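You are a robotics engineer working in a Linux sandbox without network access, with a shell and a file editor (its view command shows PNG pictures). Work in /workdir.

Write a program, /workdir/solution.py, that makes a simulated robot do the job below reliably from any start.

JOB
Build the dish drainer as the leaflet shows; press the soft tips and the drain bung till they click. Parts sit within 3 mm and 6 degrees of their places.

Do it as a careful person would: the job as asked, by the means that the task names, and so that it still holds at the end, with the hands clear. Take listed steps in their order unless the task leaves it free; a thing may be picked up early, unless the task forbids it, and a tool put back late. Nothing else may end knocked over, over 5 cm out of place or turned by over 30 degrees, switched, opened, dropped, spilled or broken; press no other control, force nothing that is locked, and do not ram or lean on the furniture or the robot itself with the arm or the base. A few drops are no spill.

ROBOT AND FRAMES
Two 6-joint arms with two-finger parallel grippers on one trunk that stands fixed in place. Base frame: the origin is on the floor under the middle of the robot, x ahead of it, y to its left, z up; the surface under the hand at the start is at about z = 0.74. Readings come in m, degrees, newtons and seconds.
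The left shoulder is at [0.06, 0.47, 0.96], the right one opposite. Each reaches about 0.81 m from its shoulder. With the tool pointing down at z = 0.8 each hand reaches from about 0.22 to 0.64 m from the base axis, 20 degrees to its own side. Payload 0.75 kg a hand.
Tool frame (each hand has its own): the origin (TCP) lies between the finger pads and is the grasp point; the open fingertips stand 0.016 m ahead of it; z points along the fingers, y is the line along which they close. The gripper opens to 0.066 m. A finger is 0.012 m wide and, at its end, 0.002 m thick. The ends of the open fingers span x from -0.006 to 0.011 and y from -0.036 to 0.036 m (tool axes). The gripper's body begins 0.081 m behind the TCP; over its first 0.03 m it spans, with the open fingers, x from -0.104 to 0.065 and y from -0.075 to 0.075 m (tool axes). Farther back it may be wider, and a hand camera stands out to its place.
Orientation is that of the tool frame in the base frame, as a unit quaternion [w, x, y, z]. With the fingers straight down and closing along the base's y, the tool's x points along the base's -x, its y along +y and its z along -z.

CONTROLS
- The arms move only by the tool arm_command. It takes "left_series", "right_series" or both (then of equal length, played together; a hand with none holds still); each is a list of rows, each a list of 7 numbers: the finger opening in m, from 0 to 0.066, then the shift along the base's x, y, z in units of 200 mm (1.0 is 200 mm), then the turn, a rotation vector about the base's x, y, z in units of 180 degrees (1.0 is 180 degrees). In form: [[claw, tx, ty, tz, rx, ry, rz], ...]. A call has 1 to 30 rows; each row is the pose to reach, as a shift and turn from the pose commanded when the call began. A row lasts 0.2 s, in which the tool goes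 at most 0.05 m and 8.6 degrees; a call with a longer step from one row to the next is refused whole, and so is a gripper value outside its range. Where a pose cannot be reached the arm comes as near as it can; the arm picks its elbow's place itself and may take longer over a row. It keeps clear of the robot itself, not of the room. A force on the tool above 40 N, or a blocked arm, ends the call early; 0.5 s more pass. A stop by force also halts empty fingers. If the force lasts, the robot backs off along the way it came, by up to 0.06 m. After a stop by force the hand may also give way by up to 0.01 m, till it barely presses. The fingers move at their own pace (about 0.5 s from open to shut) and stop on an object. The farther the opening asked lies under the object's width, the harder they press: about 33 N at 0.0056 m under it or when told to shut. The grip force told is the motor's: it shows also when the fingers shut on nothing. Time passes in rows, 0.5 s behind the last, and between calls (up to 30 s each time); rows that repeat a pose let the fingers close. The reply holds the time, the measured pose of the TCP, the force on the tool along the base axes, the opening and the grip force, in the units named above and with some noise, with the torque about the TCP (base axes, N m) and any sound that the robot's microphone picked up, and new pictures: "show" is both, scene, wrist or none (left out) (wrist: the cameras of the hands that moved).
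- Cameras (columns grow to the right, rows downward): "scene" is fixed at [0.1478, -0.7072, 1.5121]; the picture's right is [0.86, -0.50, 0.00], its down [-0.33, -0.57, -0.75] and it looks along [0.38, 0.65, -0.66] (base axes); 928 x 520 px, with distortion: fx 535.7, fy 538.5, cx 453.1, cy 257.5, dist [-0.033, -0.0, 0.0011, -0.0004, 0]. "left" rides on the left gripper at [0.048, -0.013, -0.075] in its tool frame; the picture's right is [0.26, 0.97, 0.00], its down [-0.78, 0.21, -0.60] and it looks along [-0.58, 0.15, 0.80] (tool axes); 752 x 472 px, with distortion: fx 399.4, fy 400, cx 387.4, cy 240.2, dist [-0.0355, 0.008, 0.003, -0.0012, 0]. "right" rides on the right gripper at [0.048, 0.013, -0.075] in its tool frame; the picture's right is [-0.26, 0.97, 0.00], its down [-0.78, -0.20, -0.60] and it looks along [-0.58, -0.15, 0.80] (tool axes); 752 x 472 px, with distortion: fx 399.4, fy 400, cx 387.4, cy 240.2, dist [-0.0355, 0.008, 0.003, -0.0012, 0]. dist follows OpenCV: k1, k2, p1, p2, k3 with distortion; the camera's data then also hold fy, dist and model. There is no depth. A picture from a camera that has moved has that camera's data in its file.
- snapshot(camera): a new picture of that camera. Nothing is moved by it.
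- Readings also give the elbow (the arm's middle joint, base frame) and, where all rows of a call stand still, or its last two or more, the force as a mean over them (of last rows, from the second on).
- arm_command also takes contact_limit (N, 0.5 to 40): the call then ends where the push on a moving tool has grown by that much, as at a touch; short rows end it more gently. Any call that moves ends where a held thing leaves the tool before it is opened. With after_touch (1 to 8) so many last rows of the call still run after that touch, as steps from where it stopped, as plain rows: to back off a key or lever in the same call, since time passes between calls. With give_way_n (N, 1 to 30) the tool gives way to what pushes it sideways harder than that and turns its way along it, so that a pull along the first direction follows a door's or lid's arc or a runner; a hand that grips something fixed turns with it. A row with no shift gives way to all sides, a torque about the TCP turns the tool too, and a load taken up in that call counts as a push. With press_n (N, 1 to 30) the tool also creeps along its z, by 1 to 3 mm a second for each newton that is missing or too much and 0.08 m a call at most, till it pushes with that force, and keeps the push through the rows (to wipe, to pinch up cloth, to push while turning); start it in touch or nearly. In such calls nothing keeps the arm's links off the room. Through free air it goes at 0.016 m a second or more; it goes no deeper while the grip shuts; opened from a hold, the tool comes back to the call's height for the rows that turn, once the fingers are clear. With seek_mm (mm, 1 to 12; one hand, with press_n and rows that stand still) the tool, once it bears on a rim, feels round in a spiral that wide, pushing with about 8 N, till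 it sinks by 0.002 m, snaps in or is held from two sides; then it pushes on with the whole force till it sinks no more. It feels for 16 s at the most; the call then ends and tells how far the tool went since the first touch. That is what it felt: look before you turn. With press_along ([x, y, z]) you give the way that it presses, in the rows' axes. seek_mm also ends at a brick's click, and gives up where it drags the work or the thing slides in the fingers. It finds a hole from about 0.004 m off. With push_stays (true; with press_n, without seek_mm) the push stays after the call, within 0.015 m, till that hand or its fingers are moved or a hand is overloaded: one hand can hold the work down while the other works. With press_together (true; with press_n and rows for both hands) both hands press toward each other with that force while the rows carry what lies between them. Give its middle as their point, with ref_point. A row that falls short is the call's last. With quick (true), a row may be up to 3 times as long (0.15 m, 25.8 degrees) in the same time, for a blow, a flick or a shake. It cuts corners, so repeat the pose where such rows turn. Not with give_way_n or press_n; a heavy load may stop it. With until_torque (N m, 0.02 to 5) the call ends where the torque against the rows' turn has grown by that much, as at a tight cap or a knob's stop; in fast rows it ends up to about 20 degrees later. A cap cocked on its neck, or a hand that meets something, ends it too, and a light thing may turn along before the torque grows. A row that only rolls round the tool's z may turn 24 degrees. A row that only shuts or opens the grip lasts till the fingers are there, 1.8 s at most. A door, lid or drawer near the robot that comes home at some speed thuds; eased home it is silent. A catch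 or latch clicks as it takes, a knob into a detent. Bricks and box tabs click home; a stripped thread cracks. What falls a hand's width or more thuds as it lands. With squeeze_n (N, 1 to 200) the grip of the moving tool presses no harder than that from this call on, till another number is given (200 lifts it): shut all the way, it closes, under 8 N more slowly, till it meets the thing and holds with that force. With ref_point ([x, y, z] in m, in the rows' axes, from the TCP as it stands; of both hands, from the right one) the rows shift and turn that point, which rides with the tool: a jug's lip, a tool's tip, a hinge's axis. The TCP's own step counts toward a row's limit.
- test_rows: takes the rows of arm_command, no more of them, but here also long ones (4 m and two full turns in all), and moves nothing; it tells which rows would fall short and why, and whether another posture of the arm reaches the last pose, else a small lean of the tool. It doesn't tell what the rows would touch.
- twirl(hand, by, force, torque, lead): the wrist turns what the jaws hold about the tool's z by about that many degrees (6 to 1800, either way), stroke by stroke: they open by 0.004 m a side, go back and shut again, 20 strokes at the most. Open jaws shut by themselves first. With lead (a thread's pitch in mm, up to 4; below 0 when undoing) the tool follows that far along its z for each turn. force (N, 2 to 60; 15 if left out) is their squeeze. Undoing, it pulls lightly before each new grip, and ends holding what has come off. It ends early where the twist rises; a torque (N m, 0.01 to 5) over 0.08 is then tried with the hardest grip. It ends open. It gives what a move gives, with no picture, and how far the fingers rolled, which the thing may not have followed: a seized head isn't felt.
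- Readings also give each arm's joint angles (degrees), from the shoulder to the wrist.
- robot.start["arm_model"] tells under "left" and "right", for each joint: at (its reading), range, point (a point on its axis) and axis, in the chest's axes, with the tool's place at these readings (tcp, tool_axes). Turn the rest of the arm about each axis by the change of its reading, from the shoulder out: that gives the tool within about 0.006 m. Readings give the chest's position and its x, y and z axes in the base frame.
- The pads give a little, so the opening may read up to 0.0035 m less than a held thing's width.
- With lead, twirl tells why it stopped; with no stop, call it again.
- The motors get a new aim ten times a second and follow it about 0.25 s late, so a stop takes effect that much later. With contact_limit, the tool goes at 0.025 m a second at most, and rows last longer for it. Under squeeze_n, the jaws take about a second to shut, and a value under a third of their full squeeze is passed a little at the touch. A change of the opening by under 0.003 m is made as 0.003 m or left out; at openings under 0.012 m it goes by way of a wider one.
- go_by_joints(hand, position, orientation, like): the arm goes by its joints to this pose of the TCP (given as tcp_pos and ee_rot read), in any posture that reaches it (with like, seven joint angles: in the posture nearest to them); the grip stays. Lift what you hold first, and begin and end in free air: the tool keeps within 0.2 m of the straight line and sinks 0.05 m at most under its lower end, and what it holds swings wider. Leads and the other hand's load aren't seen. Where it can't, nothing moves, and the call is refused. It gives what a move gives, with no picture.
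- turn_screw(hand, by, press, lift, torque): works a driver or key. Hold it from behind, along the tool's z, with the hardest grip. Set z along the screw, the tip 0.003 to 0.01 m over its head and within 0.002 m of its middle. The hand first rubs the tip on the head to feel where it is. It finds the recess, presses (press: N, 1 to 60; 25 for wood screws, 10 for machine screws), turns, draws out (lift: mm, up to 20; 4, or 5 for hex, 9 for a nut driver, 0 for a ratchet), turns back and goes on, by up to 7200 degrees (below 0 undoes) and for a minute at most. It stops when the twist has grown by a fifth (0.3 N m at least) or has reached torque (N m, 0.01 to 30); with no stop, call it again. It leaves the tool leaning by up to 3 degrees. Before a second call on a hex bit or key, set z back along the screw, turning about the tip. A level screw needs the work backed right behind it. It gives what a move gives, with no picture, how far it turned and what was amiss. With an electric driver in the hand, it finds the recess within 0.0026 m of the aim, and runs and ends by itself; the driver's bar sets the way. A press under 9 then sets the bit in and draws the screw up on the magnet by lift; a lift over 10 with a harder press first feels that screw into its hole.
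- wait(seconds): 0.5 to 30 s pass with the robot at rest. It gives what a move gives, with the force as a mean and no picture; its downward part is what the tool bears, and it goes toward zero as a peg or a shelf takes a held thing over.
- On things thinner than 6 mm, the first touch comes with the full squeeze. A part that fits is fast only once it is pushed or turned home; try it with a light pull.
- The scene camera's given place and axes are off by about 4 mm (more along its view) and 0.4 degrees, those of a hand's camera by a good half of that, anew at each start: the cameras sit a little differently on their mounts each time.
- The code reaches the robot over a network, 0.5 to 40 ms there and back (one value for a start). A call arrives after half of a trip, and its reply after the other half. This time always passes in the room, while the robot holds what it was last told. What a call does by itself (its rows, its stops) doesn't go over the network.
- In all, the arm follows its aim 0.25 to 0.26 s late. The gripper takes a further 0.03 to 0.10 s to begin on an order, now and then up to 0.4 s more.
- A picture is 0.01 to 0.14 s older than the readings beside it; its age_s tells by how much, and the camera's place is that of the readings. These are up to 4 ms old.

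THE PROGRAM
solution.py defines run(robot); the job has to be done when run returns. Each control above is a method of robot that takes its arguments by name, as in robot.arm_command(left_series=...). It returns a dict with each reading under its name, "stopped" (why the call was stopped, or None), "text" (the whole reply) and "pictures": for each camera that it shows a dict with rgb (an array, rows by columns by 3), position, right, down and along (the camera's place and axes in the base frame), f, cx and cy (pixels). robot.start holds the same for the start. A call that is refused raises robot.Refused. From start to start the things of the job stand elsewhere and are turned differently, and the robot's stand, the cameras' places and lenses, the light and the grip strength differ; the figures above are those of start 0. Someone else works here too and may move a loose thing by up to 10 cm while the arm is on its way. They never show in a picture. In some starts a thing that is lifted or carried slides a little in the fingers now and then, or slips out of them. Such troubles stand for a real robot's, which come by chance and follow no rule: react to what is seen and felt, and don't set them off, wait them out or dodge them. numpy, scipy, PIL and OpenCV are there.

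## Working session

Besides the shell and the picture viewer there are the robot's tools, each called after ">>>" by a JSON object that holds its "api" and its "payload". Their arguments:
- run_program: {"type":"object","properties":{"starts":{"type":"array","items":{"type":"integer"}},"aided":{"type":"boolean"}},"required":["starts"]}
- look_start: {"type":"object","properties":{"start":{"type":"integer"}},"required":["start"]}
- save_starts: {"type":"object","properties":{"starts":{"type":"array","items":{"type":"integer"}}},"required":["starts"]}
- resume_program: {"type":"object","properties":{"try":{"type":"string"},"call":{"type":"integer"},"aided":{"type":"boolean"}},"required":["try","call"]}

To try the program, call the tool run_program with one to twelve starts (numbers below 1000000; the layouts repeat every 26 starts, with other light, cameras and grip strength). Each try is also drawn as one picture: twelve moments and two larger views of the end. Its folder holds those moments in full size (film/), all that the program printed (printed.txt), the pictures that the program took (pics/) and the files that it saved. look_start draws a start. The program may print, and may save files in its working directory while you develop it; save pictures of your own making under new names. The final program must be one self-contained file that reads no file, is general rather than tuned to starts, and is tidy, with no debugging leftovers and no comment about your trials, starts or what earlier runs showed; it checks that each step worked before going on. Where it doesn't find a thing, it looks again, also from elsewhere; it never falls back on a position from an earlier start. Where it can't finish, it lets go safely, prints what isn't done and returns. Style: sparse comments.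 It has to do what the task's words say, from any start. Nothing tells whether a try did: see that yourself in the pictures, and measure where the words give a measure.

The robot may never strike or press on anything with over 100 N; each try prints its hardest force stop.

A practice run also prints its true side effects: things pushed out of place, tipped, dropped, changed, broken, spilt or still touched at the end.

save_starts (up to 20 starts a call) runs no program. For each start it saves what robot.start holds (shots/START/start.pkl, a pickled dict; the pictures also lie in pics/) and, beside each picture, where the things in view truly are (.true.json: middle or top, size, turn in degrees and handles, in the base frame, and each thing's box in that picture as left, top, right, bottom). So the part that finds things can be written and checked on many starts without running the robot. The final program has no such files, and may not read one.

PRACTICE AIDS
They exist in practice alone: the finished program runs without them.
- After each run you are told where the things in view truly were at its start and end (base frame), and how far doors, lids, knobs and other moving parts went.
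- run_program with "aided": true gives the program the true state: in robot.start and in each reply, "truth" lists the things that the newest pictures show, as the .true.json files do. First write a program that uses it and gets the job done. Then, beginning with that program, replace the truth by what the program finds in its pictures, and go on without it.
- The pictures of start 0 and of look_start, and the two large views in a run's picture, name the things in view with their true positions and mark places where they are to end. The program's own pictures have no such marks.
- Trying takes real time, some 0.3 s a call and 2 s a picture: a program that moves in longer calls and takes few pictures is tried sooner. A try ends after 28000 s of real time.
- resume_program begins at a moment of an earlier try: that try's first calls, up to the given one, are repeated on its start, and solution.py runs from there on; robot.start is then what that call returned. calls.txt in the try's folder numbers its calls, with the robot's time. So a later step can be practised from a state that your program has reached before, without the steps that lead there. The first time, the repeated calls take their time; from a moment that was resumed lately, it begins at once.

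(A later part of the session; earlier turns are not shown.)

```bash
cd /workdir; cat > mk.py <<'E'
import cv2,pickle,numpy as np,sys
ims=[]
for s in range(12,26):
    d=pickle.load(open(f'shots/{s}/start.pkl','rb'))
    im=d['pictures']['scene']['rgb'][:,:,::-1]
    im=cv2.resize(im,(928,520))[20:500,200:750].copy()
    cv2.putText(im,str(s),(5,25),0,1,(0,0,255),2)
    ims.append(im)
ims.append(ims[0]*0)
cv2.imwrite('v/a.png',np.vstack([np.hstack(ims[i:i+3]) for i in (0,3)]))
cv2.imwrite('v/b.png',np.vstack([np.hstack(ims[i:i+3]) for i in (6,9,12)]))
E
python3 mk.py
python3 - <<'E'
import json,pickle
for s in range(26):
    d=pickle.load(open(f'/workdir/shots/{s}/start.pkl','rb'))
    print('start',s,d['left_tcp_pos'],d['right_tcp_pos'],d['chest position'],d['chest axes'][0],d['pictures']['scene']['position'],d['pictures']['scene']['rgb'].shape,d['pictures']['left']['rgb'].shape,d['pictures']['left']['f'],d['arm_model']['left']['point'][1])
    if s<13: continue
    seen=set()
    for c in ('scene','left','right'):
        for t in json.load(open(f'/workdir/shots/{s}/pics/000_{c}.true.json'))['things']:
            k=(t['name'],tuple(t['centre']))
            if k in seen: continue
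            seen.add(k)
            if t['name'] in('plate hoop',) and t['centre'][0]==.518 and t['centre'][1] in (.368,.332,.296,.26,.224,.188): continue
            if t['name'] in('bamboo peg',) and t['centre'][0]==.533 and t['centre'][1] in (-.202,-.252,-.302,-.352): continue
            print('  ',t['name'],t['centre'],t['yaw'],t['tilt'])
E
```

```text
start 0 [0.3094, 0.1735, 1.0786] [0.3399, -0.0994, 1.0243] [0.0, -0.0, 0.96] [1.0, 0.0004, 0.0] [ 0.1478 -0.7072  1.5121] (520, 928, 3) (472, 752, 3) 399.4 [0.06, 0.47, 0.0]
start 1 [0.3401, 0.2435, 1.0694] [0.3616, -0.6694, 0.973] [-0.0, 0.0001, 0.96] [1.0, 0.0, 0.0] [ 0.1086 -0.5796  1.7665] (520, 928, 3) (472, 752, 3) 399.4 [0.06, 0.47, 0.0]
start 2 [0.2635, 0.1224, 1.0701] [0.2802, -0.0751, 1.0383] [0.0001, 0.0002, 0.9601] [1.0, 0.0, 0.0] [ 0.1661 -0.5871  1.5368] (520, 928, 3) (472, 752, 3) 399.4 [0.06, 0.47, 0.0]
start 3 [0.3149, 0.163, 1.0708] [0.3254, -0.1389, 1.0315] [-0.0001, -0.0001, 0.9599] [1.0, 0.0004, 0.0] [ 0.2742 -0.0073  1.8021] (520, 928, 3) (472, 752, 3) 399.4 [0.06, 0.47, 0.0]
start 4 [0.4399, 0.3055, 1.0292] [0.3533, -0.6825, 0.9943] [0.0, 0.0001, 0.96] [1.0, 0.0004, 0.0] [ 0.0769 -1.0405  1.1121] (520, 928, 3) (472, 752, 3) 399.4 [0.06, 0.47, 0.0]
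start 5 [0.33, 0.1284, 1.0245] [0.2689, -0.1087, 1.0713] [0.0, 0.0, 0.9601] [1.0, 0.0, 0.0] [ 0.3125 -0.6118  1.6523] (520, 928, 3) (472, 752, 3) 399.4 [0.06, 0.47, 0.0]
start 6 [0.3549, 0.2215, 1.076] [0.35, -0.0474, 1.0051] [-0.0001, 0.0, 0.9601] [1.0, 0.0004, 0.0] [ 0.1841 -0.5954  1.9073] (520, 928, 3) (472, 752, 3) 399.4 [0.06, 0.47, 0.0]
start 7 [0.3138, 0.1651, 1.0816] [0.3316, -0.1249, 1.0292] [0.0, -0.0, 0.96] [1.0, 0.0004, 0.0] [ 0.0086 -0.7331  1.8564] (520, 928, 3) (472, 752, 3) 399.4 [0.06, 0.47, 0.0]
start 8 [0.3861, 0.1593, 0.9633] [0.3411, -0.7015, 1.0505] [-0.0001, 0.0, 0.96] [1.0, 0.0, 0.0] [0.1412 0.5122 1.6342] (520, 928, 3) (472, 752, 3) 399.4 [0.06, 0.47, 0.0]
start 9 [0.3552, 0.221, 1.0246] [0.4335, -0.7482, 0.9546] [-0.0, 0.0001, 0.96] [1.0, 0.0, 0.0] [ 0.2249 -0.7496  1.7768] (520, 928, 3) (472, 752, 3) 399.4 [0.06, 0.47, 0.0]
start 10 [0.3777, 0.18, 0.9868] [0.332, -0.1217, 1.0338] [0.0, -0.0, 0.96] [1.0, 0.0004, 0.0] [0.0282 0.467  1.5435] (520, 928, 3) (472, 752, 3) 399.4 [0.06, 0.47, 0.0]
start 11 [0.3795, 0.1762, 1.0065] [0.3404, -0.7014, 1.0127] [-0.0001, 0.0001, 0.9601] [1.0, 0.0, 0.0] [0.2309 0.0292 1.9327] (520, 928, 3) (472, 752, 3) 399.4 [0.06, 0.47, 0.0]
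start 12 [0.3536, 0.2242, 1.0543] [0.34, -0.0986, 1.0284] [-0.0001, -0.0, 0.96] [1.0, 0.0, 0.0] [0.1256 0.5018 1.5635] (520, 928, 3) (472, 752, 3) 399.4 [0.06, 0.47, 0.0]
start 13 [0.3098, 0.1713, 1.0546] [0.2825, -0.0649, 1.0213] [-0.0002, 0.0001, 0.9601] [1.0, 0.0, 0.0] [ 0.1123 -0.6752  1.5092] (520, 928, 3) (472, 752, 3) 399.4 [0.06, 0.47, 0.0]
   white cutlery cup [0.632, -0.419, 0.79] 168.0 21
   teal cutlery cup [0.695, -0.207, 0.794] 96.0 0
   orange cup divider [0.658, 0.293, 0.803] -90.0 0
   soft peg tip [0.414, -0.409, 0.75] 22.0 0
   soft peg tip [0.526, -0.418, 0.749] -176.0 90
   soft peg tip [0.574, -0.285, 0.762] -148.0 0
start 14 [0.317, 0.1583, 1.0432] [0.3837, -0.1652, 0.9838] [0.0002, 0.0, 0.9599] [1.0, 0.0, 0.0] [ 0.285  -0.578   1.5874] (520, 928, 3) (472, 752, 3) 399.4 [0.06, 0.47, 0.0]
   plate hoop [0.568, 0.368, 0.798] -90.0 0
   plate hoop [0.568, 0.332, 0.798] -90.0 0
   plate hoop [0.568, 0.296, 0.798] -90.0 0
   plate hoop [0.568, 0.26, 0.798] -90.0 0
   plate hoop [0.568, 0.224, 0.798] -90.0 0
   plate hoop [0.568, 0.188, 0.798] -90.0 0
   bamboo peg [0.583, -0.202, 0.802] 90.0 0
   bamboo peg [0.583, -0.252, 0.802] 90.0 0
   bamboo peg [0.583, -0.302, 0.802] 90.0 0
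   bamboo peg [0.583, -0.352, 0.802] 90.0 0
   white cutlery cup [0.748, -0.247, 0.794] -167.0 0
   teal cutlery cup [0.649, -0.245, 0.794] 12.0 0
   orange cup divider [0.708, 0.293, 0.803] -90.0 0
   soft peg tip [0.448, -0.141, 0.75] -55.0 0
   soft peg tip [0.518, -0.373, 0.762] 83.0 0
   soft peg tip [0.465, -0.283, 0.762] 135.0 0
start 15 [0.3115, 0.1699, 1.0926] [0.3258, -0.1389, 1.0231] [0.0, 0.0, 0.9601] [1.0, 0.0004, 0.0] [ 0.2288 -0.745   1.5202] (520, 928, 3) (472, 752, 3) 399.4 [0.06, 0.47, 0.0]
   white cutlery cup [0.612, -0.466, 0.766] 110.0 90
   teal cutlery cup [0.676, -0.077, 0.794] -122.0 0
   orange cup divider [0.658, 0.293, 0.803] -90.0 0
   soft peg tip [0.495, -0.181, 0.762] 128.0 0
   soft peg tip [0.423, -0.284, 0.762] 19.0 0
   soft peg tip [0.478, -0.445, 0.75] -165.0 90
start 16 [0.4469, 0.2834, 0.9857] [0.3312, -0.1247, 1.0142] [-0.0002, -0.0001, 0.96] [1.0, 0.0, 0.0] [ 0.272  -0.1564  1.844 ] (520, 928, 3) (472, 752, 3) 399.4 [0.06, 0.47, 0.0]
   white cutlery cup [0.65, -0.443, 0.782] 171.0 0
   teal cutlery cup [0.689, -0.185, 0.794] 37.0 0
   orange cup divider [0.658, 0.293, 0.803] -90.0 0
   soft peg tip [0.412, -0.26, 0.762] -31.0 0
   soft peg tip [0.461, -0.44, 0.751] 100.0 139
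   soft peg tip [0.361, -0.09, 0.751] 86.0 139
start 17 [0.3229, 0.1452, 1.0165] [0.3406, -0.0952, 1.0204] [0.0002, 0.0001, 0.9599] [1.0, 0.0004, 0.0] [ 0.2713 -0.7502  1.4148] (520, 928, 3) (472, 752, 3) 399.4 [0.06, 0.47, 0.0]
   white cutlery cup [0.597, -0.207, 0.794] -7.0 0
   teal cutlery cup [0.677, -0.275, 0.794] -19.0 0
   orange cup divider [0.658, 0.293, 0.803] -90.0 0
   soft peg tip [0.412, -0.292, 0.762] 150.0 0
   soft peg tip [0.564, -0.298, 0.762] -18.0 0
   soft peg tip [0.398, -0.216, 0.75] -93.0 0
start 18 [0.3125, 0.1673, 1.0435] [0.3434, -0.0861, 1.035] [0.0, 0.0001, 0.9597] [1.0, 0.0004, 0.0] [ 0.1509 -0.5341  1.9542] (520, 928, 3) (472, 752, 3) 399.4 [0.06, 0.47, 0.0]
   plate hoop [0.568, 0.418, 0.798] -90.0 0
   plate hoop [0.568, 0.382, 0.798] -90.0 0
   plate hoop [0.568, 0.346, 0.798] -90.0 0
   plate hoop [0.568, 0.31, 0.798] -90.0 0
   plate hoop [0.568, 0.274, 0.798] -90.0 0
   plate hoop [0.568, 0.238, 0.798] -90.0 0
   bamboo peg [0.583, -0.152, 0.802] 90.0 0
   bamboo peg [0.583, -0.202, 0.802] 90.0 0
   bamboo peg [0.583, -0.252, 0.802] 90.0 0
   bamboo peg [0.583, -0.302, 0.802] 90.0 0
   white cutlery cup [0.76, -0.258, 0.794] 6.0 0
   teal cutlery cup [0.725, -0.119, 0.794] -9.0 0
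   orange cup divider [0.708, 0.343, 0.803] -90.0 0
   soft peg tip [0.551, -0.242, 0.762] -159.0 0
   soft peg tip [0.626, -0.254, 0.762] 178.0 0
   soft peg tip [0.494, -0.264, 0.762] 14.0 0
start 19 [0.3194, 0.1533, 1.0623] [0.3354, -0.1135, 0.9955] [0.0001, 0.0001, 0.96] [1.0, 0.0, 0.0] [ 0.2244 -0.478   1.6328] (520, 928, 3) (472, 752, 3) 399.4 [0.06, 0.47, 0.0]
   white cutlery cup [0.677, -0.159, 0.794] -123.0 0
   teal cutlery cup [0.761, -0.289, 0.782] -100.0 0
   orange cup divider [0.658, 0.293, 0.803] -90.0 0
   soft peg tip [0.498, -0.265, 0.762] 45.0 0
   soft peg tip [0.397, -0.061, 0.75] 61.0 0
   soft peg tip [0.563, -0.338, 0.762] 53.0 0
start 20 [0.3744, 0.1868, 0.9979] [0.3461, -0.071, 0.9837] [-0.0002, 0.0, 0.96] [1.0, 0.0, 0.0] [ 0.1159 -0.7554  1.9027] (520, 928, 3) (472, 752, 3) 399.4 [0.06, 0.47, 0.0]
   white cutlery cup [0.624, -0.213, 0.794] -13.0 0
   teal cutlery cup [0.676, -0.392, 0.794] 36.0 0
   orange cup divider [0.658, 0.293, 0.803] -90.0 0
   soft peg tip [0.414, -0.251, 0.762] -18.0 0
   soft peg tip [0.437, -0.359, 0.762] -148.0 0
   soft peg tip [0.362, -0.201, 0.749] -5.0 90
start 21 [0.3052, 0.1797, 1.0679] [0.3434, -0.6977, 1.0407] [0.0001, 0.0001, 0.96] [1.0, 0.0, 0.0] [ 0.2118 -0.8474  1.6541] (520, 928, 3) (472, 752, 3) 399.4 [0.06, 0.47, 0.0]
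   white cutlery cup [0.637, -0.434, 0.788] -132.0 10
   teal cutlery cup [0.683, -0.225, 0.794] 172.0 0
   orange cup divider [0.658, 0.293, 0.803] -90.0 0
   soft peg tip [0.666, -0.051, 0.762] -146.0 0
   soft peg tip [0.429, -0.247, 0.762] -31.0 0
   soft peg tip [0.574, -0.393, 0.762] -66.0 0
start 22 [0.3173, 0.1578, 1.0657] [0.2827, -0.0638, 1.0476] [-0.0, 0.0001, 0.9601] [1.0, 0.0004, 0.0] [ 0.2466 -0.6139  1.58  ] (520, 928, 3) (472, 752, 3) 399.4 [0.06, 0.47, 0.0]
   white cutlery cup [0.754, -0.34, 0.79] 52.0 13
   teal cutlery cup [0.616, -0.199, 0.794] 178.0 0
   orange cup divider [0.658, 0.293, 0.803] -90.0 0
   soft peg tip [0.5, -0.318, 0.762] 106.0 0
   soft peg tip [0.369, -0.388, 0.75] -115.0 180
   soft peg tip [0.396, -0.099, 0.75] 163.0 0
start 23 [0.3529, 0.2254, 1.0368] [0.3731, -0.6536, 1.0121] [-0.0001, 0.0, 0.9599] [1.0, 0.0, 0.0] [0.1841 0.4322 1.7682] (520, 928, 3) (472, 752, 3) 399.4 [0.06, 0.47, 0.0]
   plate hoop [0.518, 0.418, 0.798] -90.0 0
   plate hoop [0.518, 0.382, 0.798] -90.0 0
   plate hoop [0.518, 0.346, 0.798] -90.0 0
   plate hoop [0.518, 0.31, 0.798] -90.0 0
   plate hoop [0.518, 0.274, 0.798] -90.0 0
   plate hoop [0.518, 0.238, 0.798] -90.0 0
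   bamboo peg [0.533, -0.152, 0.802] 90.0 0
   white cutlery cup [0.589, -0.382, 0.782] 9.0 0
   teal cutlery cup [0.701, -0.217, 0.794] 171.0 0
   orange cup divider [0.658, 0.343, 0.803] -90.0 0
   soft peg tip [0.682, 0.091, 0.762] 10.0 0
   soft peg tip [0.571, -0.147, 0.762] 19.0 0
   soft peg tip [0.473, -0.145, 0.762] -61.0 0
start 24 [0.3175, 0.158, 1.0373] [0.3221, -0.1463, 1.0277] [0.0001, 0.0, 0.96] [1.0, 0.0004, 0.0] [ 0.2485 -0.8102  1.4265] (520, 928, 3) (472, 752, 3) 399.4 [0.06, 0.47, 0.0]
   white cutlery cup [0.669, -0.312, 0.794] 138.0 0
   teal cutlery cup [0.598, -0.426, 0.788] 9.0 18
   orange cup divider [0.658, 0.293, 0.803] -90.0 0
   soft peg tip [0.58, -0.327, 0.762] 168.0 0
   soft peg tip [0.462, -0.361, 0.762] -40.0 0
   soft peg tip [0.468, -0.214, 0.762] 42.0 0
start 25 [0.366, 0.2027, 1.0137] [0.2749, -0.0919, 1.0818] [-0.0001, -0.0, 0.9601] [1.0, 0.0004, 0.0] [ 0.2045 -0.8369  1.8342] (520, 928, 3) (472, 752, 3) 399.4 [0.06, 0.47, 0.0]
   white cutlery cup [0.603, -0.339, 0.794] 41.0 0
   teal cutlery cup [0.693, -0.153, 0.794] 179.0 0
   orange cup divider [0.658, 0.293, 0.803] -90.0 0
   soft peg tip [0.5, -0.316, 0.762] 10.0 0
   soft peg tip [0.441, -0.347, 0.762] 103.0 0
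   soft peg tip [0.428, -0.385, 0.762] -91.0 0
```

View /workdir/v/a.png

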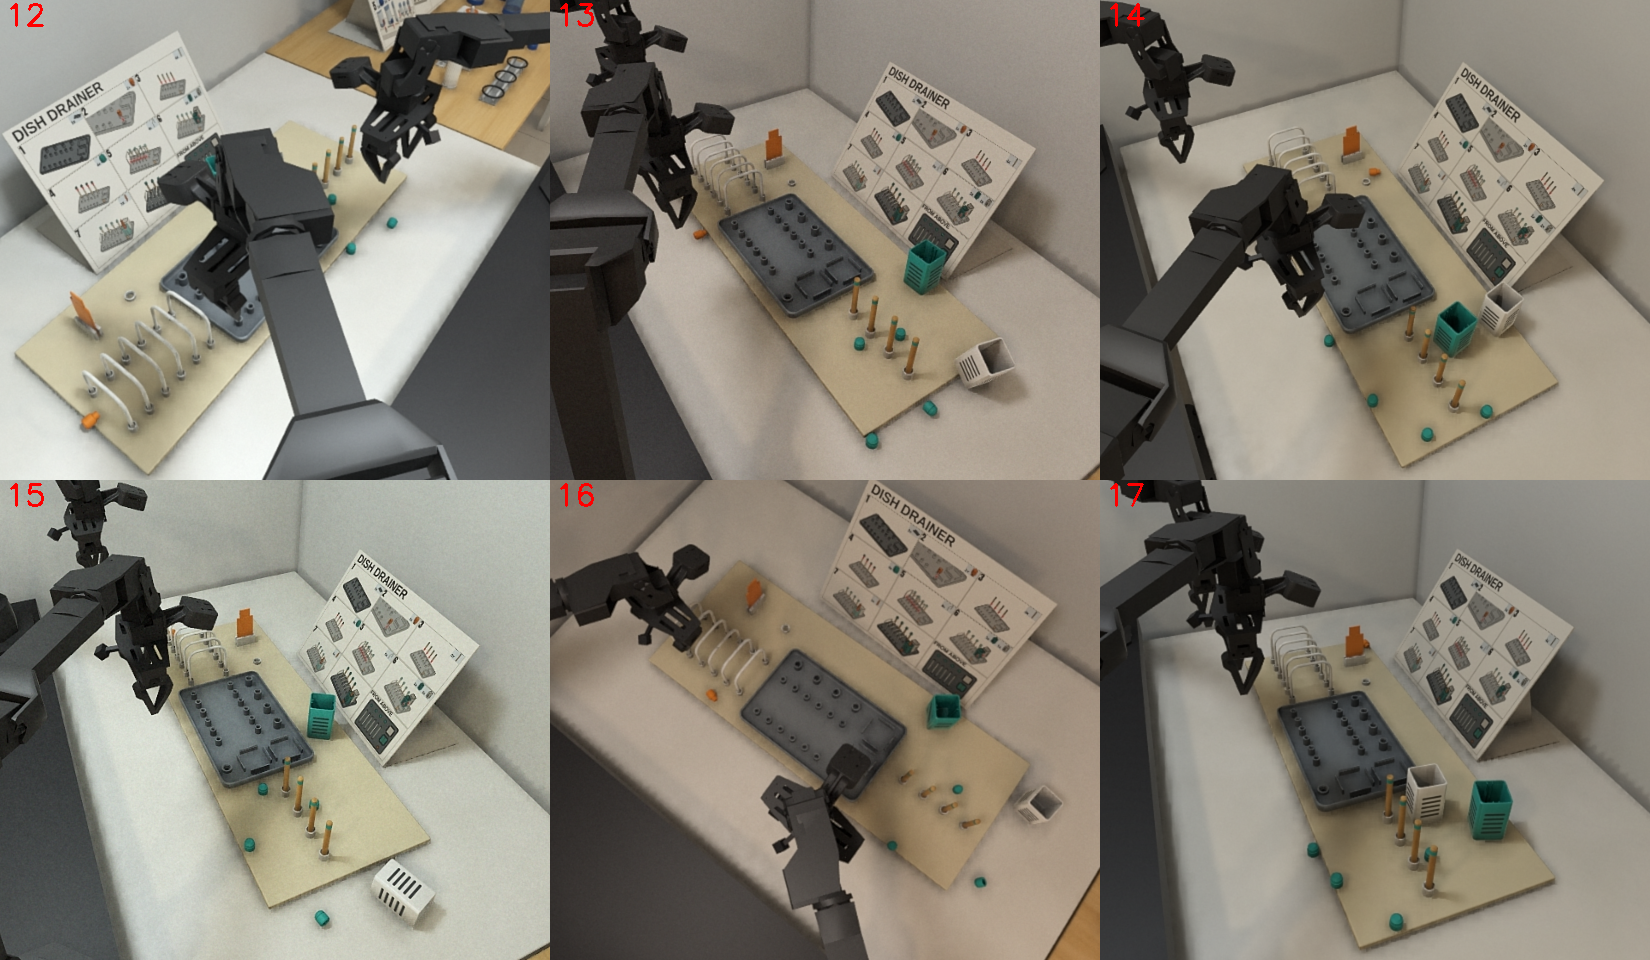

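View /workdir/v/b.png

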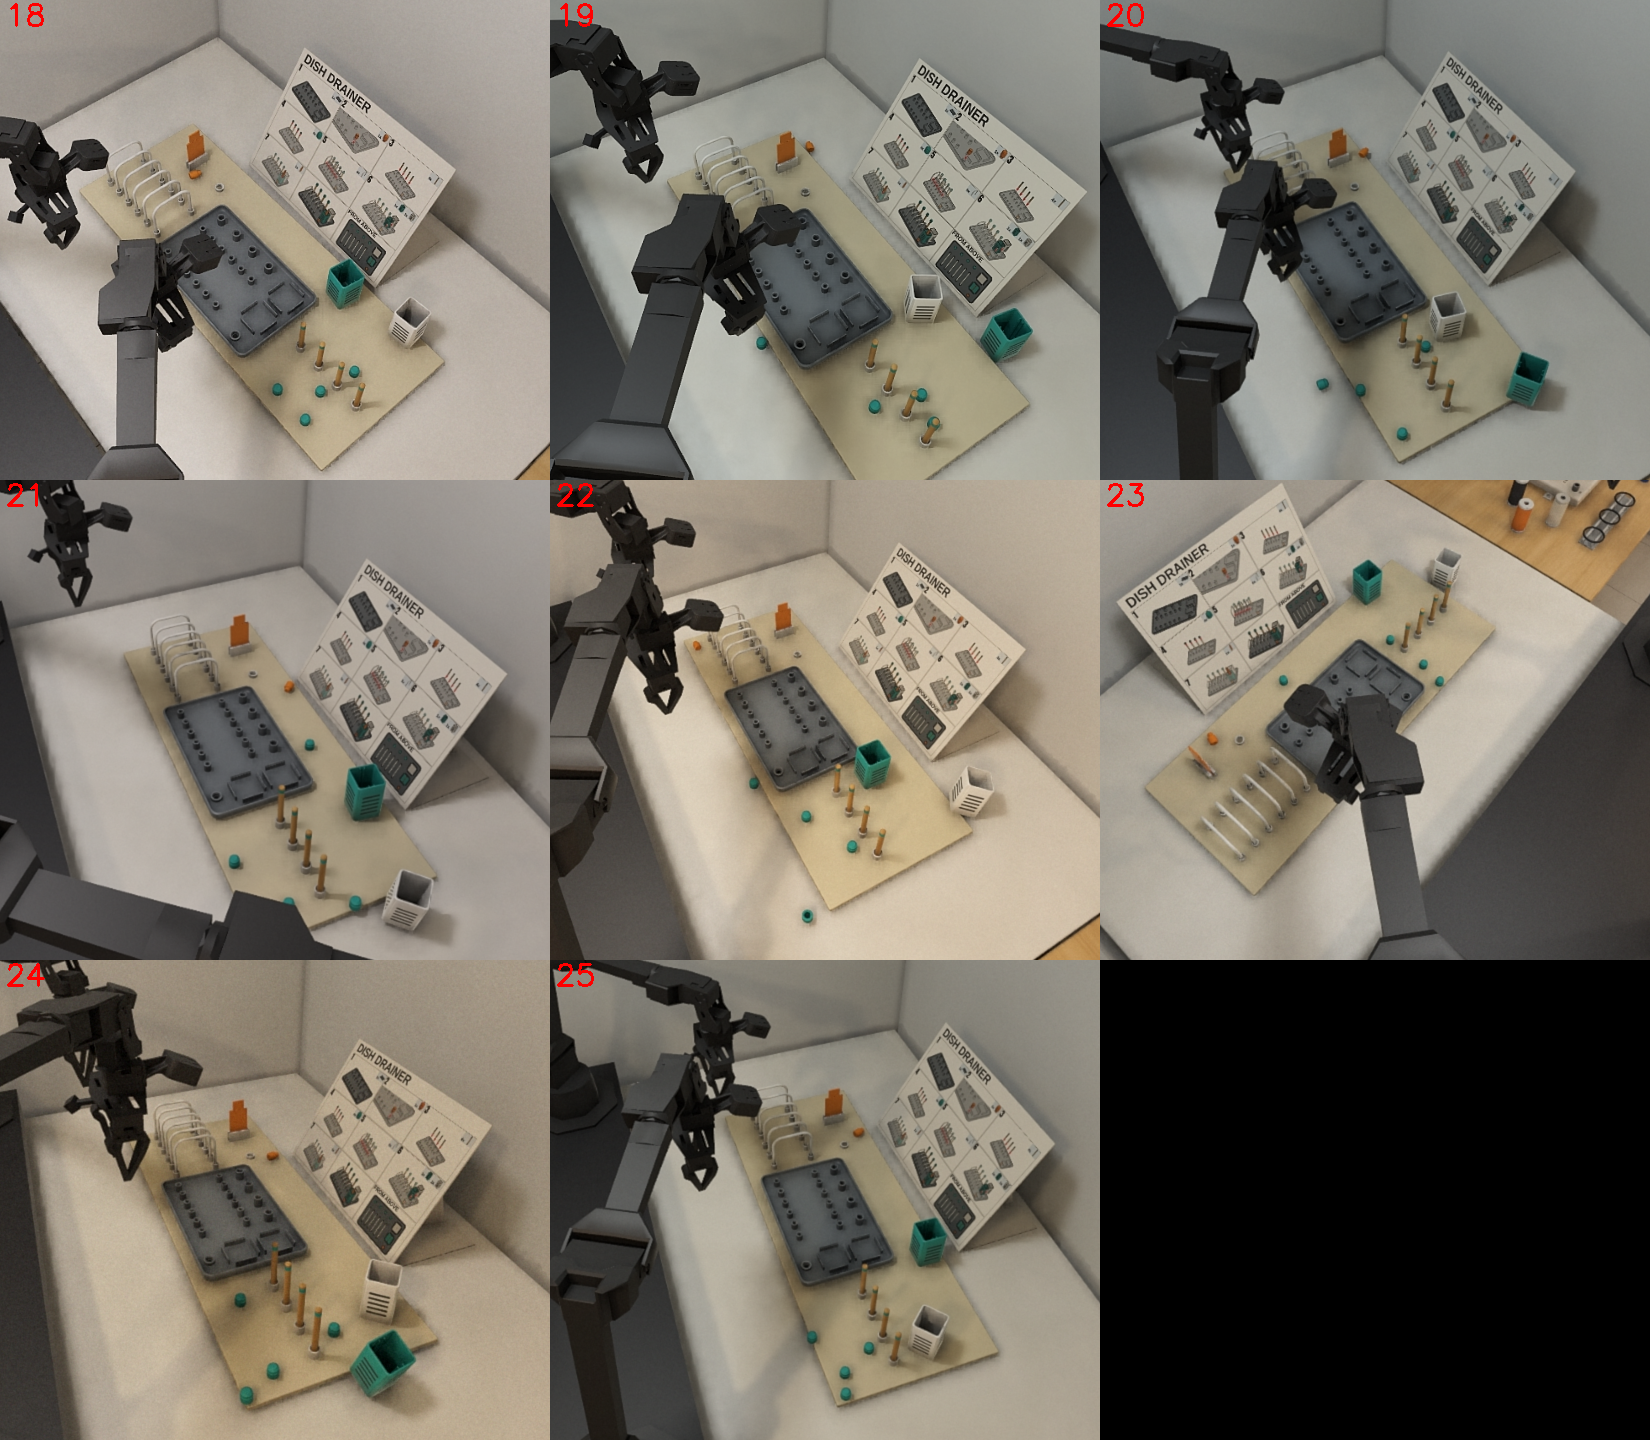

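```bash
cd /workdir; mkdir -p src; cat > src/x0.py <<'E'
import numpy as np, pickle, time
from scipy.spatial.transform import Rotation as Rot
def quatR(q): return Rot.from_quat([q[1],q[2],q[3],q[0]]).as_matrix()
def Rquat(R):
    q=Rot.from_matrix(R).as_quat(); return [float(q[3]),float(q[0]),float(q[1]),float(q[2])]
def aim(az,tilt,roll=0):
    a,t=np.radians([az,tilt])
    z=np.array([np.sin(t)*np.cos(a),np.sin(t)*np.sin(a),-np.cos(t)]); y=np.array([-np.sin(a),np.cos(a),0]); x=np.cross(y,z)
    return np.c_[x,y,z]@Rot.from_euler('z',roll,degrees=True).as_matrix()
LOG=[]
class X:
    def __init__(s,robot):
        s.r=robot; s.last=robot.start
        s.cmd={h:(np.array(robot.start[h+'_tcp_pos']),quatR(robot.start[h+'_ee_rot'])) for h in('left','right')}
        s.w={'left':.066,'right':.066}
    def move(s,h,p,R,w=None,show=None,hold=2,v=.04,**k):
        if w is not None: s.w[h]=w
        p0,R0=s.cmd[h]; d=np.array(p)-p0; rv=Rot.from_matrix(R@R0.T).as_rotvec()
        n=max(1,int(np.ceil(max(np.linalg.norm(d)/v,np.degrees(np.linalg.norm(rv))/8))))
        rows=[[s.w[h],*(d*i/n/.2),*(rv*i/n/np.pi)] for i in range(1,n+1)]
        rows+=[rows[-1]]*hold
        rows=[[float(a) for a in r] for r in rows[:30]]
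        if show: k['show']=show
        t=time.time()
        r=s.r.arm_command(**{h+'_series':rows},**k)
        s.cmd[h]=(np.array(p),R); s.last=r
        e=np.array(r[h+'_tcp_pos'])-p
        print(h,np.round(p,3),'err',np.round(e*1e3,1),np.round(Rot.from_matrix(quatR(r[h+'_ee_rot'])@R.T).as_rotvec(degrees=True),1),r[h+'_joint angles'],r[h+'_wrist_force'],r['stopped'],'t',r['time'],round(time.time()-t,1))
        LOG.append(dict(r,hand=h,cmd=(np.array(p),R)))
        return r
    def save(s,n='log.pkl'): pickle.dump(LOG,open(n,'wb'))
E
cat src/x0.py > solution.py; cat >> solution.py <<'E'
def run(robot):
    x=X(robot)
    import os; print(os.getcwd())
    r=x.move('right',[.45,-.35,1.0],aim(20,20),show='both')
    print(r['text']); print([k for k in r]); print(r.get('truth'))
    x.move('left',[.62,.12,.97],aim(-20,35),show='wrist')
    x.move('left',[.66,.10,.96],aim(-20,40),show='wrist')
    x.move('left',[.64,.10,.90],aim(-20,40),show='wrist')
    x.move('left',[.64,.04,.88],aim(-35,45),show='wrist')
    x.move('left',[.45,.3,1.0],aim(0,0),show='wrist')
    x.move('right',[.62,-.08,.97],aim(25,35),show='wrist')
    x.move('right',[.66,-.06,.93],aim(25,45),show='wrist')
    x.move('right',[.64,-.06,.88],aim(25,45),show='wrist')
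    x.move('right',[.45,-.1,.90],aim(20,-10),show='wrist')
    x.move('right',[.46,-.1,.83],aim(20,0),show='both')
    x.move('right',[.44,-.03,.83],aim(20,0),show='wrist')
    x.move('right',[.40,-.28,.83],aim(0,0),show='wrist')
    x.move('right',[.40,-.28,.95],aim(0,0))
    x.move('left',[.40,.28,.88],aim(0,0),show='wrist')
    x.move('left',[.58,.25,.90],aim(0,0),show='both')
    x.save()
E
```

```text
(no output)
```

>>> {"api": "run_program", "payload": {"starts": [0], "aided": true}}

```text
start 0: the program ran to its end; ended at 30 s after 16 calls; force stops 0; side effects: none; picture: runs/004_start0/film.png
truly, at the start (base frame, m): plate hoop middle [0.518, 0.368, 0.798], turned -90.0 degrees; plate hoop middle [0.518, 0.332, 0.798], turned -90.0 degrees; plate hoop middle [0.518, 0.296, 0.798], turned -90.0 degrees; plate hoop middle [0.518, 0.26, 0.798], turned -90.0 degrees; plate hoop middle [0.518, 0.224, 0.798], turned -90.0 degrees; plate hoop middle [0.518, 0.188, 0.798], turned -90.0 degrees; bamboo peg middle [0.533, -0.202, 0.802], turned 90.0 degrees; bamboo peg middle [0.533, -0.252, 0.802], turned 90.0 degrees; bamboo peg middle [0.533, -0.302, 0.802], turned 90.0 degrees; bamboo peg middle [0.533, -0.352, 0.802], turned 90.0 degrees; white cutlery cup middle [0.629, -0.431, 0.788], turned -73.0 degrees; teal cutlery cup middle [0.659, -0.251, 0.794], turned 108.0 degrees; orange cup divider middle [0.658, 0.293, 0.803], turned -90.0 degrees; soft peg tip middle [0.361, -0.361, 0.75], turned -105.0 degrees; soft peg tip middle [0.397, -0.266, 0.75], turned -93.0 degrees; soft peg tip middle [0.48, -0.232, 0.762], turned 151.0 degrees
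truly, at the end (base frame, m): plate hoop middle [0.518, 0.368, 0.798], turned -90.0 degrees; plate hoop middle [0.518, 0.332, 0.798], turned -90.0 degrees; plate hoop middle [0.518, 0.296, 0.798], turned -90.0 degrees; plate hoop middle [0.518, 0.26, 0.798], turned -90.0 degrees; plate hoop middle [0.518, 0.224, 0.798], turned -90.0 degrees; plate hoop middle [0.518, 0.188, 0.798], turned -90.0 degrees; bamboo peg middle [0.533, -0.202, 0.802], turned 90.0 degrees; bamboo peg middle [0.533, -0.252, 0.802], turned 90.0 degrees; bamboo peg middle [0.533, -0.302, 0.802], turned 90.0 degrees; bamboo peg middle [0.533, -0.352, 0.802], turned 90.0 degrees; white cutlery cup middle [0.629, -0.431, 0.788], turned -73.0 degrees; teal cutlery cup middle [0.659, -0.251, 0.794], turned 108.0 degrees; orange cup divider middle [0.658, 0.293, 0.803], turned -90.0 degrees; soft peg tip middle [0.361, -0.361, 0.75], turned -105.0 degrees; soft peg tip middle [0.397, -0.266, 0.75], turned -93.0 degrees; soft peg tip middle [0.48, -0.232, 0.762], turned 151.0 degrees
eg tip', 'centre': [0.361, -0.361, 0.75], 'size': [0.018, 0.018, 0.02], 'yaw': -105.0, 'tilt': 90, 'foot_top_z': [0.737, 0.762]}, {'name': 'soft peg tip', 'centre': [0.397, -0.266, 0.75], 'size': [0.018, 0.018, 0.02], 'yaw': -93.0, 'tilt': 0, 'foot_top_z': [0.74, 0.76]}, {'name': 'soft peg tip', 'centre': [0.48, -0.232, 0.762], 'size': [0.018, 0.018, 0.02], 'yaw': 151.0, 'tilt': 0, 'foot_top_z': [0.752, 0.772]}]
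left [0.62 0.12 0.97] err [-3.9  1.1 -4.4] [ 0.   0.9 -0.2] [34.4, 42.6, 0.0, 49.2, -9.3, 55.1, 17.2] [-18.1, 12.2, -2.4] None t 5.1 3.5
left [0.66 0.1  0.96] err [-2.4 -1.3 -3.8] [-0.4  0.5 -0.5] [34.2, 55.2, 0.0, 29.5, -9.9, 56.9, 16.4] [-8.9, 5.5, -0.2] None t 6.5 2.2
left [0.64 0.1  0.9 ] err [ -3.6   5.  -32.2] [ 1.2  2.5 -0.2] [35.0, 52.0, 0.0, 51.6, -13.8, 40.9, 22.2] [23.2, -15.6, -3.4] None t 7.8 2.7
left [0.64 0.04 0.88] err [-3.   5.5 -6.6] [ 0.1  1.1 -0.3] [36.5, 56.5, 0.0, 44.8, -0.8, 34.6, 1.8] [-19.7, 13.8, 3.2] None t 9.2 2.8
left [0.45 0.3  1.  ] err [  0.5  -1.2 -10.6] [ 0.   0.8 -0.3] [23.5, 14.5, 0.0, 84.4, 0.4, 81.9, 23.1] [14.3, -7.0, 0.7] None t 11.9 2.7
right [ 0.62 -0.08  0.97] err [-0.8 -3.2 -1.1] [0.5 0.9 0.8] [36.2, 50.5, 0.0, 34.0, -6.0, 61.5, 12.0] [-21.1, -16.2, -5.9] None t 14.7 3.9
right [ 0.66 -0.06  0.93] err [-3.8 -2.3 -4.2] [-0.   1.   0.8] [36.3, 57.6, 0.0, 32.6, -9.6, 46.6, 14.3] [-22.8, -17.2, -1.5] None t 16.0 2.2
right [ 0.64 -0.06  0.88] err [ -4.8  -4.8 -28.1] [-1.1  2.2  0.6] [37.4, 55.9, 0.0, 49.6, -14.4, 33.5, 20.7] [23.0, 18.0, -4.0] None t 17.4 1.6
right [ 0.45 -0.1   0.9 ] err [ -1.3  -3.6 -11. ] [-0.2  0.9 -0.1] [41.8, 50.6, 0.0, 43.1, 4.2, 96.4, 21.9] [-2.8, -1.6, -3.7] None t 19.7 2.2
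right [ 0.46 -0.1   0.83] err [ -4.7  -6.2 -16.3] [-0.6  2.   0. ] [42.3, 47.9, 0.0, 62.4, 1.0, 71.7, 21.8] [18.0, 15.6, -4.0] None t 21.1 3.3
right [ 0.44 -0.03  0.83] err [-1.4 -4.   0.8] [0.6 0.6 0.2] [48.7, 55.6, 0.0, 43.9, 0.9, 80.4, 28.4] [-16.4, -19.7, 0.2] None t 22.6 1.9
right [ 0.4  -0.28  0.83] err [-4.1 -2.1 -3.9] [0.  1.1 0.1] [28.9, 20.3, 0.0, 110.2, 0.7, 50.5, 28.3] [11.7, 7.2, -2.9] None t 25.0 2.5
right [ 0.4  -0.28  0.95] err [-4.  -1.2 -8.2] [0.  1.5 0.1] [29.0, 9.6, 0.0, 100.8, 0.8, 71.0, 28.6] [-1.0, -0.6, -8.1] None t 26.5 1.0
left [0.4  0.28 0.88] err [-2.   1.7  2.1] [-0.3 -0.3 -0.1] [29.0, 13.7, 0.0, 107.5, 0.3, 58.4, 28.7] [4.4, -2.3, 3.1] None t 28.2 2.6
left [0.58 0.25 0.9 ] err [-3.  -0.1 -0.5] [-0.5  0.  -0.1] [22.9, 47.6, 0.0, 46.0, 0.4, 86.2, 22.7] [-24.3, 10.1, -3.8] None t 30.2 3.0
```

```bash
cd /workdir; ls runs/004_start0 runs/004_start0/pics runs/004_start0/film; head -c 2500 runs/004_start0/printed.txt; echo; cat runs/004_start0/calls.txt | cut -c1-200 | head -5; cat > cat.py <<'E'
import cv2,sys,numpy as np
# usage: cat.py out cols scale rot files...
out,cols,sc,rot=sys.argv[1],int(sys.argv[2]),float(sys.argv[3]),int(sys.argv[4])
ims=[]
for f in sys.argv[5:]:
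    im=cv2.imread(f)
    if rot: im=cv2.rotate(im,cv2.ROTATE_180)
    im=cv2.resize(im,None,fx=sc,fy=sc,interpolation=cv2.INTER_CUBIC if sc>1 else cv2.INTER_AREA)
    cv2.putText(im,f.split('/')[-1][:-4],(4,14),0,.5,(0,0,255),1); ims.append(im)
H=max(i.shape[0] for i in ims);W=max(i.shape[1] for i in ims)
ims=[np.pad(i,((0,H-i.shape[0]),(0,W-i.shape[1]),(0,0))) for i in ims]
while len(ims)%cols: ims.append(ims[0]*0)
cv2.imwrite(out,np.vstack([np.hstack(ims[i:i+cols]) for i in range(0,len(ims),cols)]))
E
P=runs/004_start0/pics; ls $P/*_left.png $P/*_right.png | sort > /tmp/l; python3 cat.py v/a.png 3 0.75 1 $(sed -n 4,15p /tmp/l)
```

```text
runs/004_start0:
calls.txt
film
film.png
log.pkl
pics
printed.txt
solution.py

runs/004_start0/film:
00_0s.png
01_2s.png
02_2s.png
03_8s.png
04_15s.png
05_20s.png
06_20s.png
07_21s.png
08_27s.png
09_30s.png
10_30s.png
11_30s.png

runs/004_start0/pics:
000_left.json
000_left.png
000_right.json
000_right.png
000_scene.json
000_scene.png
001_right.json
001_right.png
001_scene.json
001_scene.png
002_left.json
002_left.png
003_left.json
003_left.png
004_left.json
004_left.png
006_left.json
006_left.png
007_left.json
007_left.png
008_right.json
008_right.png
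010_right.json
010_right.png
011_right.json
011_right.png
012_right.json
012_right.png
014_right.json
014_right.png
014_scene.json
014_scene.png
015_right.json
015_right.png
016_right.json
016_right.png
019_left.json
019_left.png
020_left.json
020_left.png
020_scene.json
020_scene.png
/workdir/runs/004_start0
right [ 0.45 -0.35  1.  ] err [ 0.3  1.6 -2.7] [0.5 1.5 0.1] [16.2, -1.0, 0.0, 105.3, 2.7, 57.0, -4.9] [13.1, 5.2, 2.7] None t 2.4 3.5
time: 2.4
left_tcp_pos: [0.3095, 0.1733, 1.0787]
left_ee_rot: [-0.003, 0.0, 1.0, 0.003]
left_wrist_force: [-0.6, 1.6, -0.1]
left_mean force: [-1.84, 1.47, -1.09]
left_ft_torque: [-0.03, -0.07, 0.02]
left_width: 0.0659
left_grip_force: 0.1
left_joint angles: [50.0, 6.0, 0.0, 78.9, 0.0, 95.6, 50.0]
left_elbow: [0.118, 0.401, 1.252]
right_tcp_pos: [0.4503, -0.3484, 0.9973]
right_ee_rot: [0.159, -0.171, 0.972, 0.037]
right_wrist_force: [13.1, 5.2, 2.7]
right_mean force: [13.15, 4.44, 3.0]
right_ft_torque: [-0.18, 0.39, -0.02]
right_width: 0.0659
right_grip_force: 0.0
right_joint angles: [16.2, -1.0, 0.0, 105.3, 2.7, 57.0, -4.9]
right_elbow: [0.1119, -0.4551, 1.2609]
right joints allow a turn about the tool's z of: [180.0, -170.0]
chest position: [0.0, -0.0, 0.96]
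chest axes: [[1.0, 0.0, 0.0], [0.0, 1.0, 0.0], [0.0, 0.0, 1.0]]
['stopped', 'text', 'time', 'left_tcp_pos', 'left_ee_rot', 'left_wrist_force', 'left_mean force', 'left_ft_torque', 'left_width', 'left_grip_force', 'left_joint angles', 'left_elbow', 'right_tcp_pos', 'right_ee_rot', 'right_wrist_force', 'right_mean force', 'right_ft_torque', 'right_width', 'right_grip_force', 'right_joint angles', 'right_elbow', "right joints allow a turn about the tool's z of", 'chest position', 'chest axes', 'truth', 'pictures']
[{'name': 'plate hoop', 'centre': [0.518, 0.368, 0.798], 'size': [0.006, 0.097, 0.091], 'yaw': -90.0, 'tilt': 0, 'foot_top_z': [0.752, 0.843]}, {'name': 'plate hoop', 'centre': [0.518, 0.332, 0.798], 'size': [0.006, 0.097, 0.091], 'yaw': -90.0, 'tilt': 0, 'foot_top_z': [0.752, 0.843]}, {'name': 'plate hoop', 'centre': [0.518, 0.296, 0.798], 'size': [0.006, 0.097, 0.091], 'yaw': -90.0, 'tilt': 0, 'foot_top_z': [0.752, 0.843]}, {'name': 'plate hoop', 'centre': [0.518, 0.26, 0.798], 'size': [0.006, 0.097, 0.091], 'yaw': -90.0, 'tilt': 0, 'foot_top_z': [0.752, 0.843]}, {'name': 'plate hoop', 'centre': [0.518, 0.224, 0.798], 'size': [0.006, 0.097, 0.091], 'yaw': -90.0, 'tilt': 0, 'foot_top_z': [0.752, 0.843]}, {'name': 'plate hoop', 'centre': [0.518, 0.188, 0.798], 'size': [0.006, 0.097, 0.091], 'yaw': -90.0, 'tilt': 0, 'foot_top_z': [0.752, 0.843]}, {'name': 'bamboo peg', 'centre': [0.533, -0.202, 0.802], 'size': [0.01, 0.01, 0.1], 'yaw': 90.0, 'tilt': 0, 'foot_top_z': [0.752, 0.852]}, {'name': 'bamboo peg', 'centre': [0.533, -0.252, 0.802],
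1 2.4 s arm_command
2 5.1 s arm_command
3 6.5 s arm_command
4 7.8 s arm_command
5 9.2 s arm_command
```

View /workdir/v/a.png

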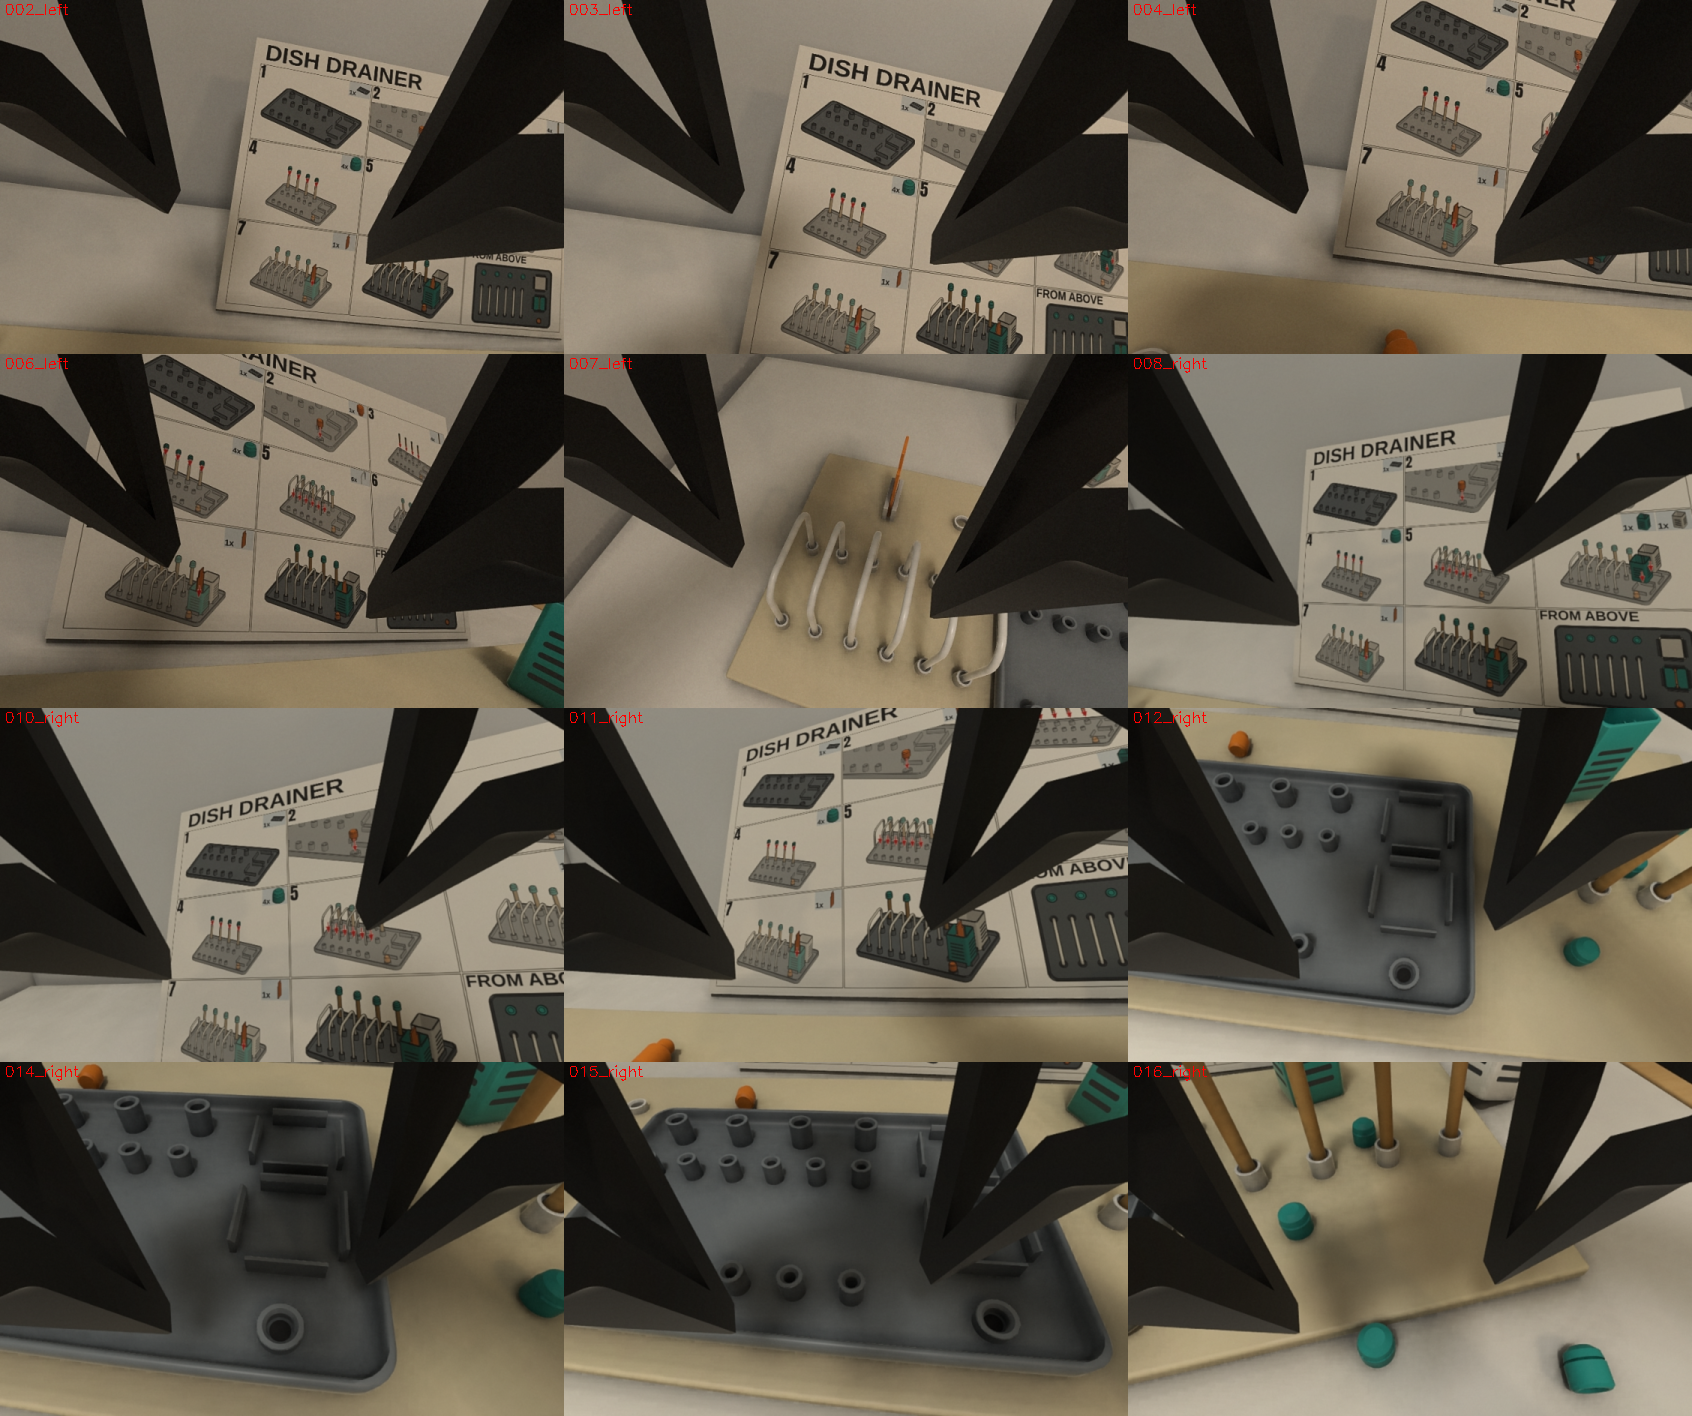

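```bash
cd /workdir; python3 - <<'E'
import cv2,numpy as np
P='runs/004_start0/pics/'
def crop(n,x,y,w,h,s):
    im=cv2.rotate(cv2.imread(P+n+'.png'),cv2.ROTATE_180)[y:y+h,x:x+w]
    im=cv2.resize(im,(560,420),interpolation=cv2.INTER_CUBIC)
    return cv2.convertScaleAbs(im,alpha=1.5)
a=[crop('004_left',320,210,186,140,3),crop('006_left',340,240,186,140,3),crop('008_right',552,332,186,140,3),
crop('008_right',560,200,186,140,3),crop('011_right',380,240,200,150,3),crop('011_right',350,20,186,140,3)]
cv2.imwrite('v/a.png',np.vstack([np.hstack(a[:3]),np.hstack(a[3:])]))
E
P=runs/004_start0/pics; python3 cat.py v/b.png 2 1 1 $P/019_left.png $P/020_left.png
```

```text
(no output)
```

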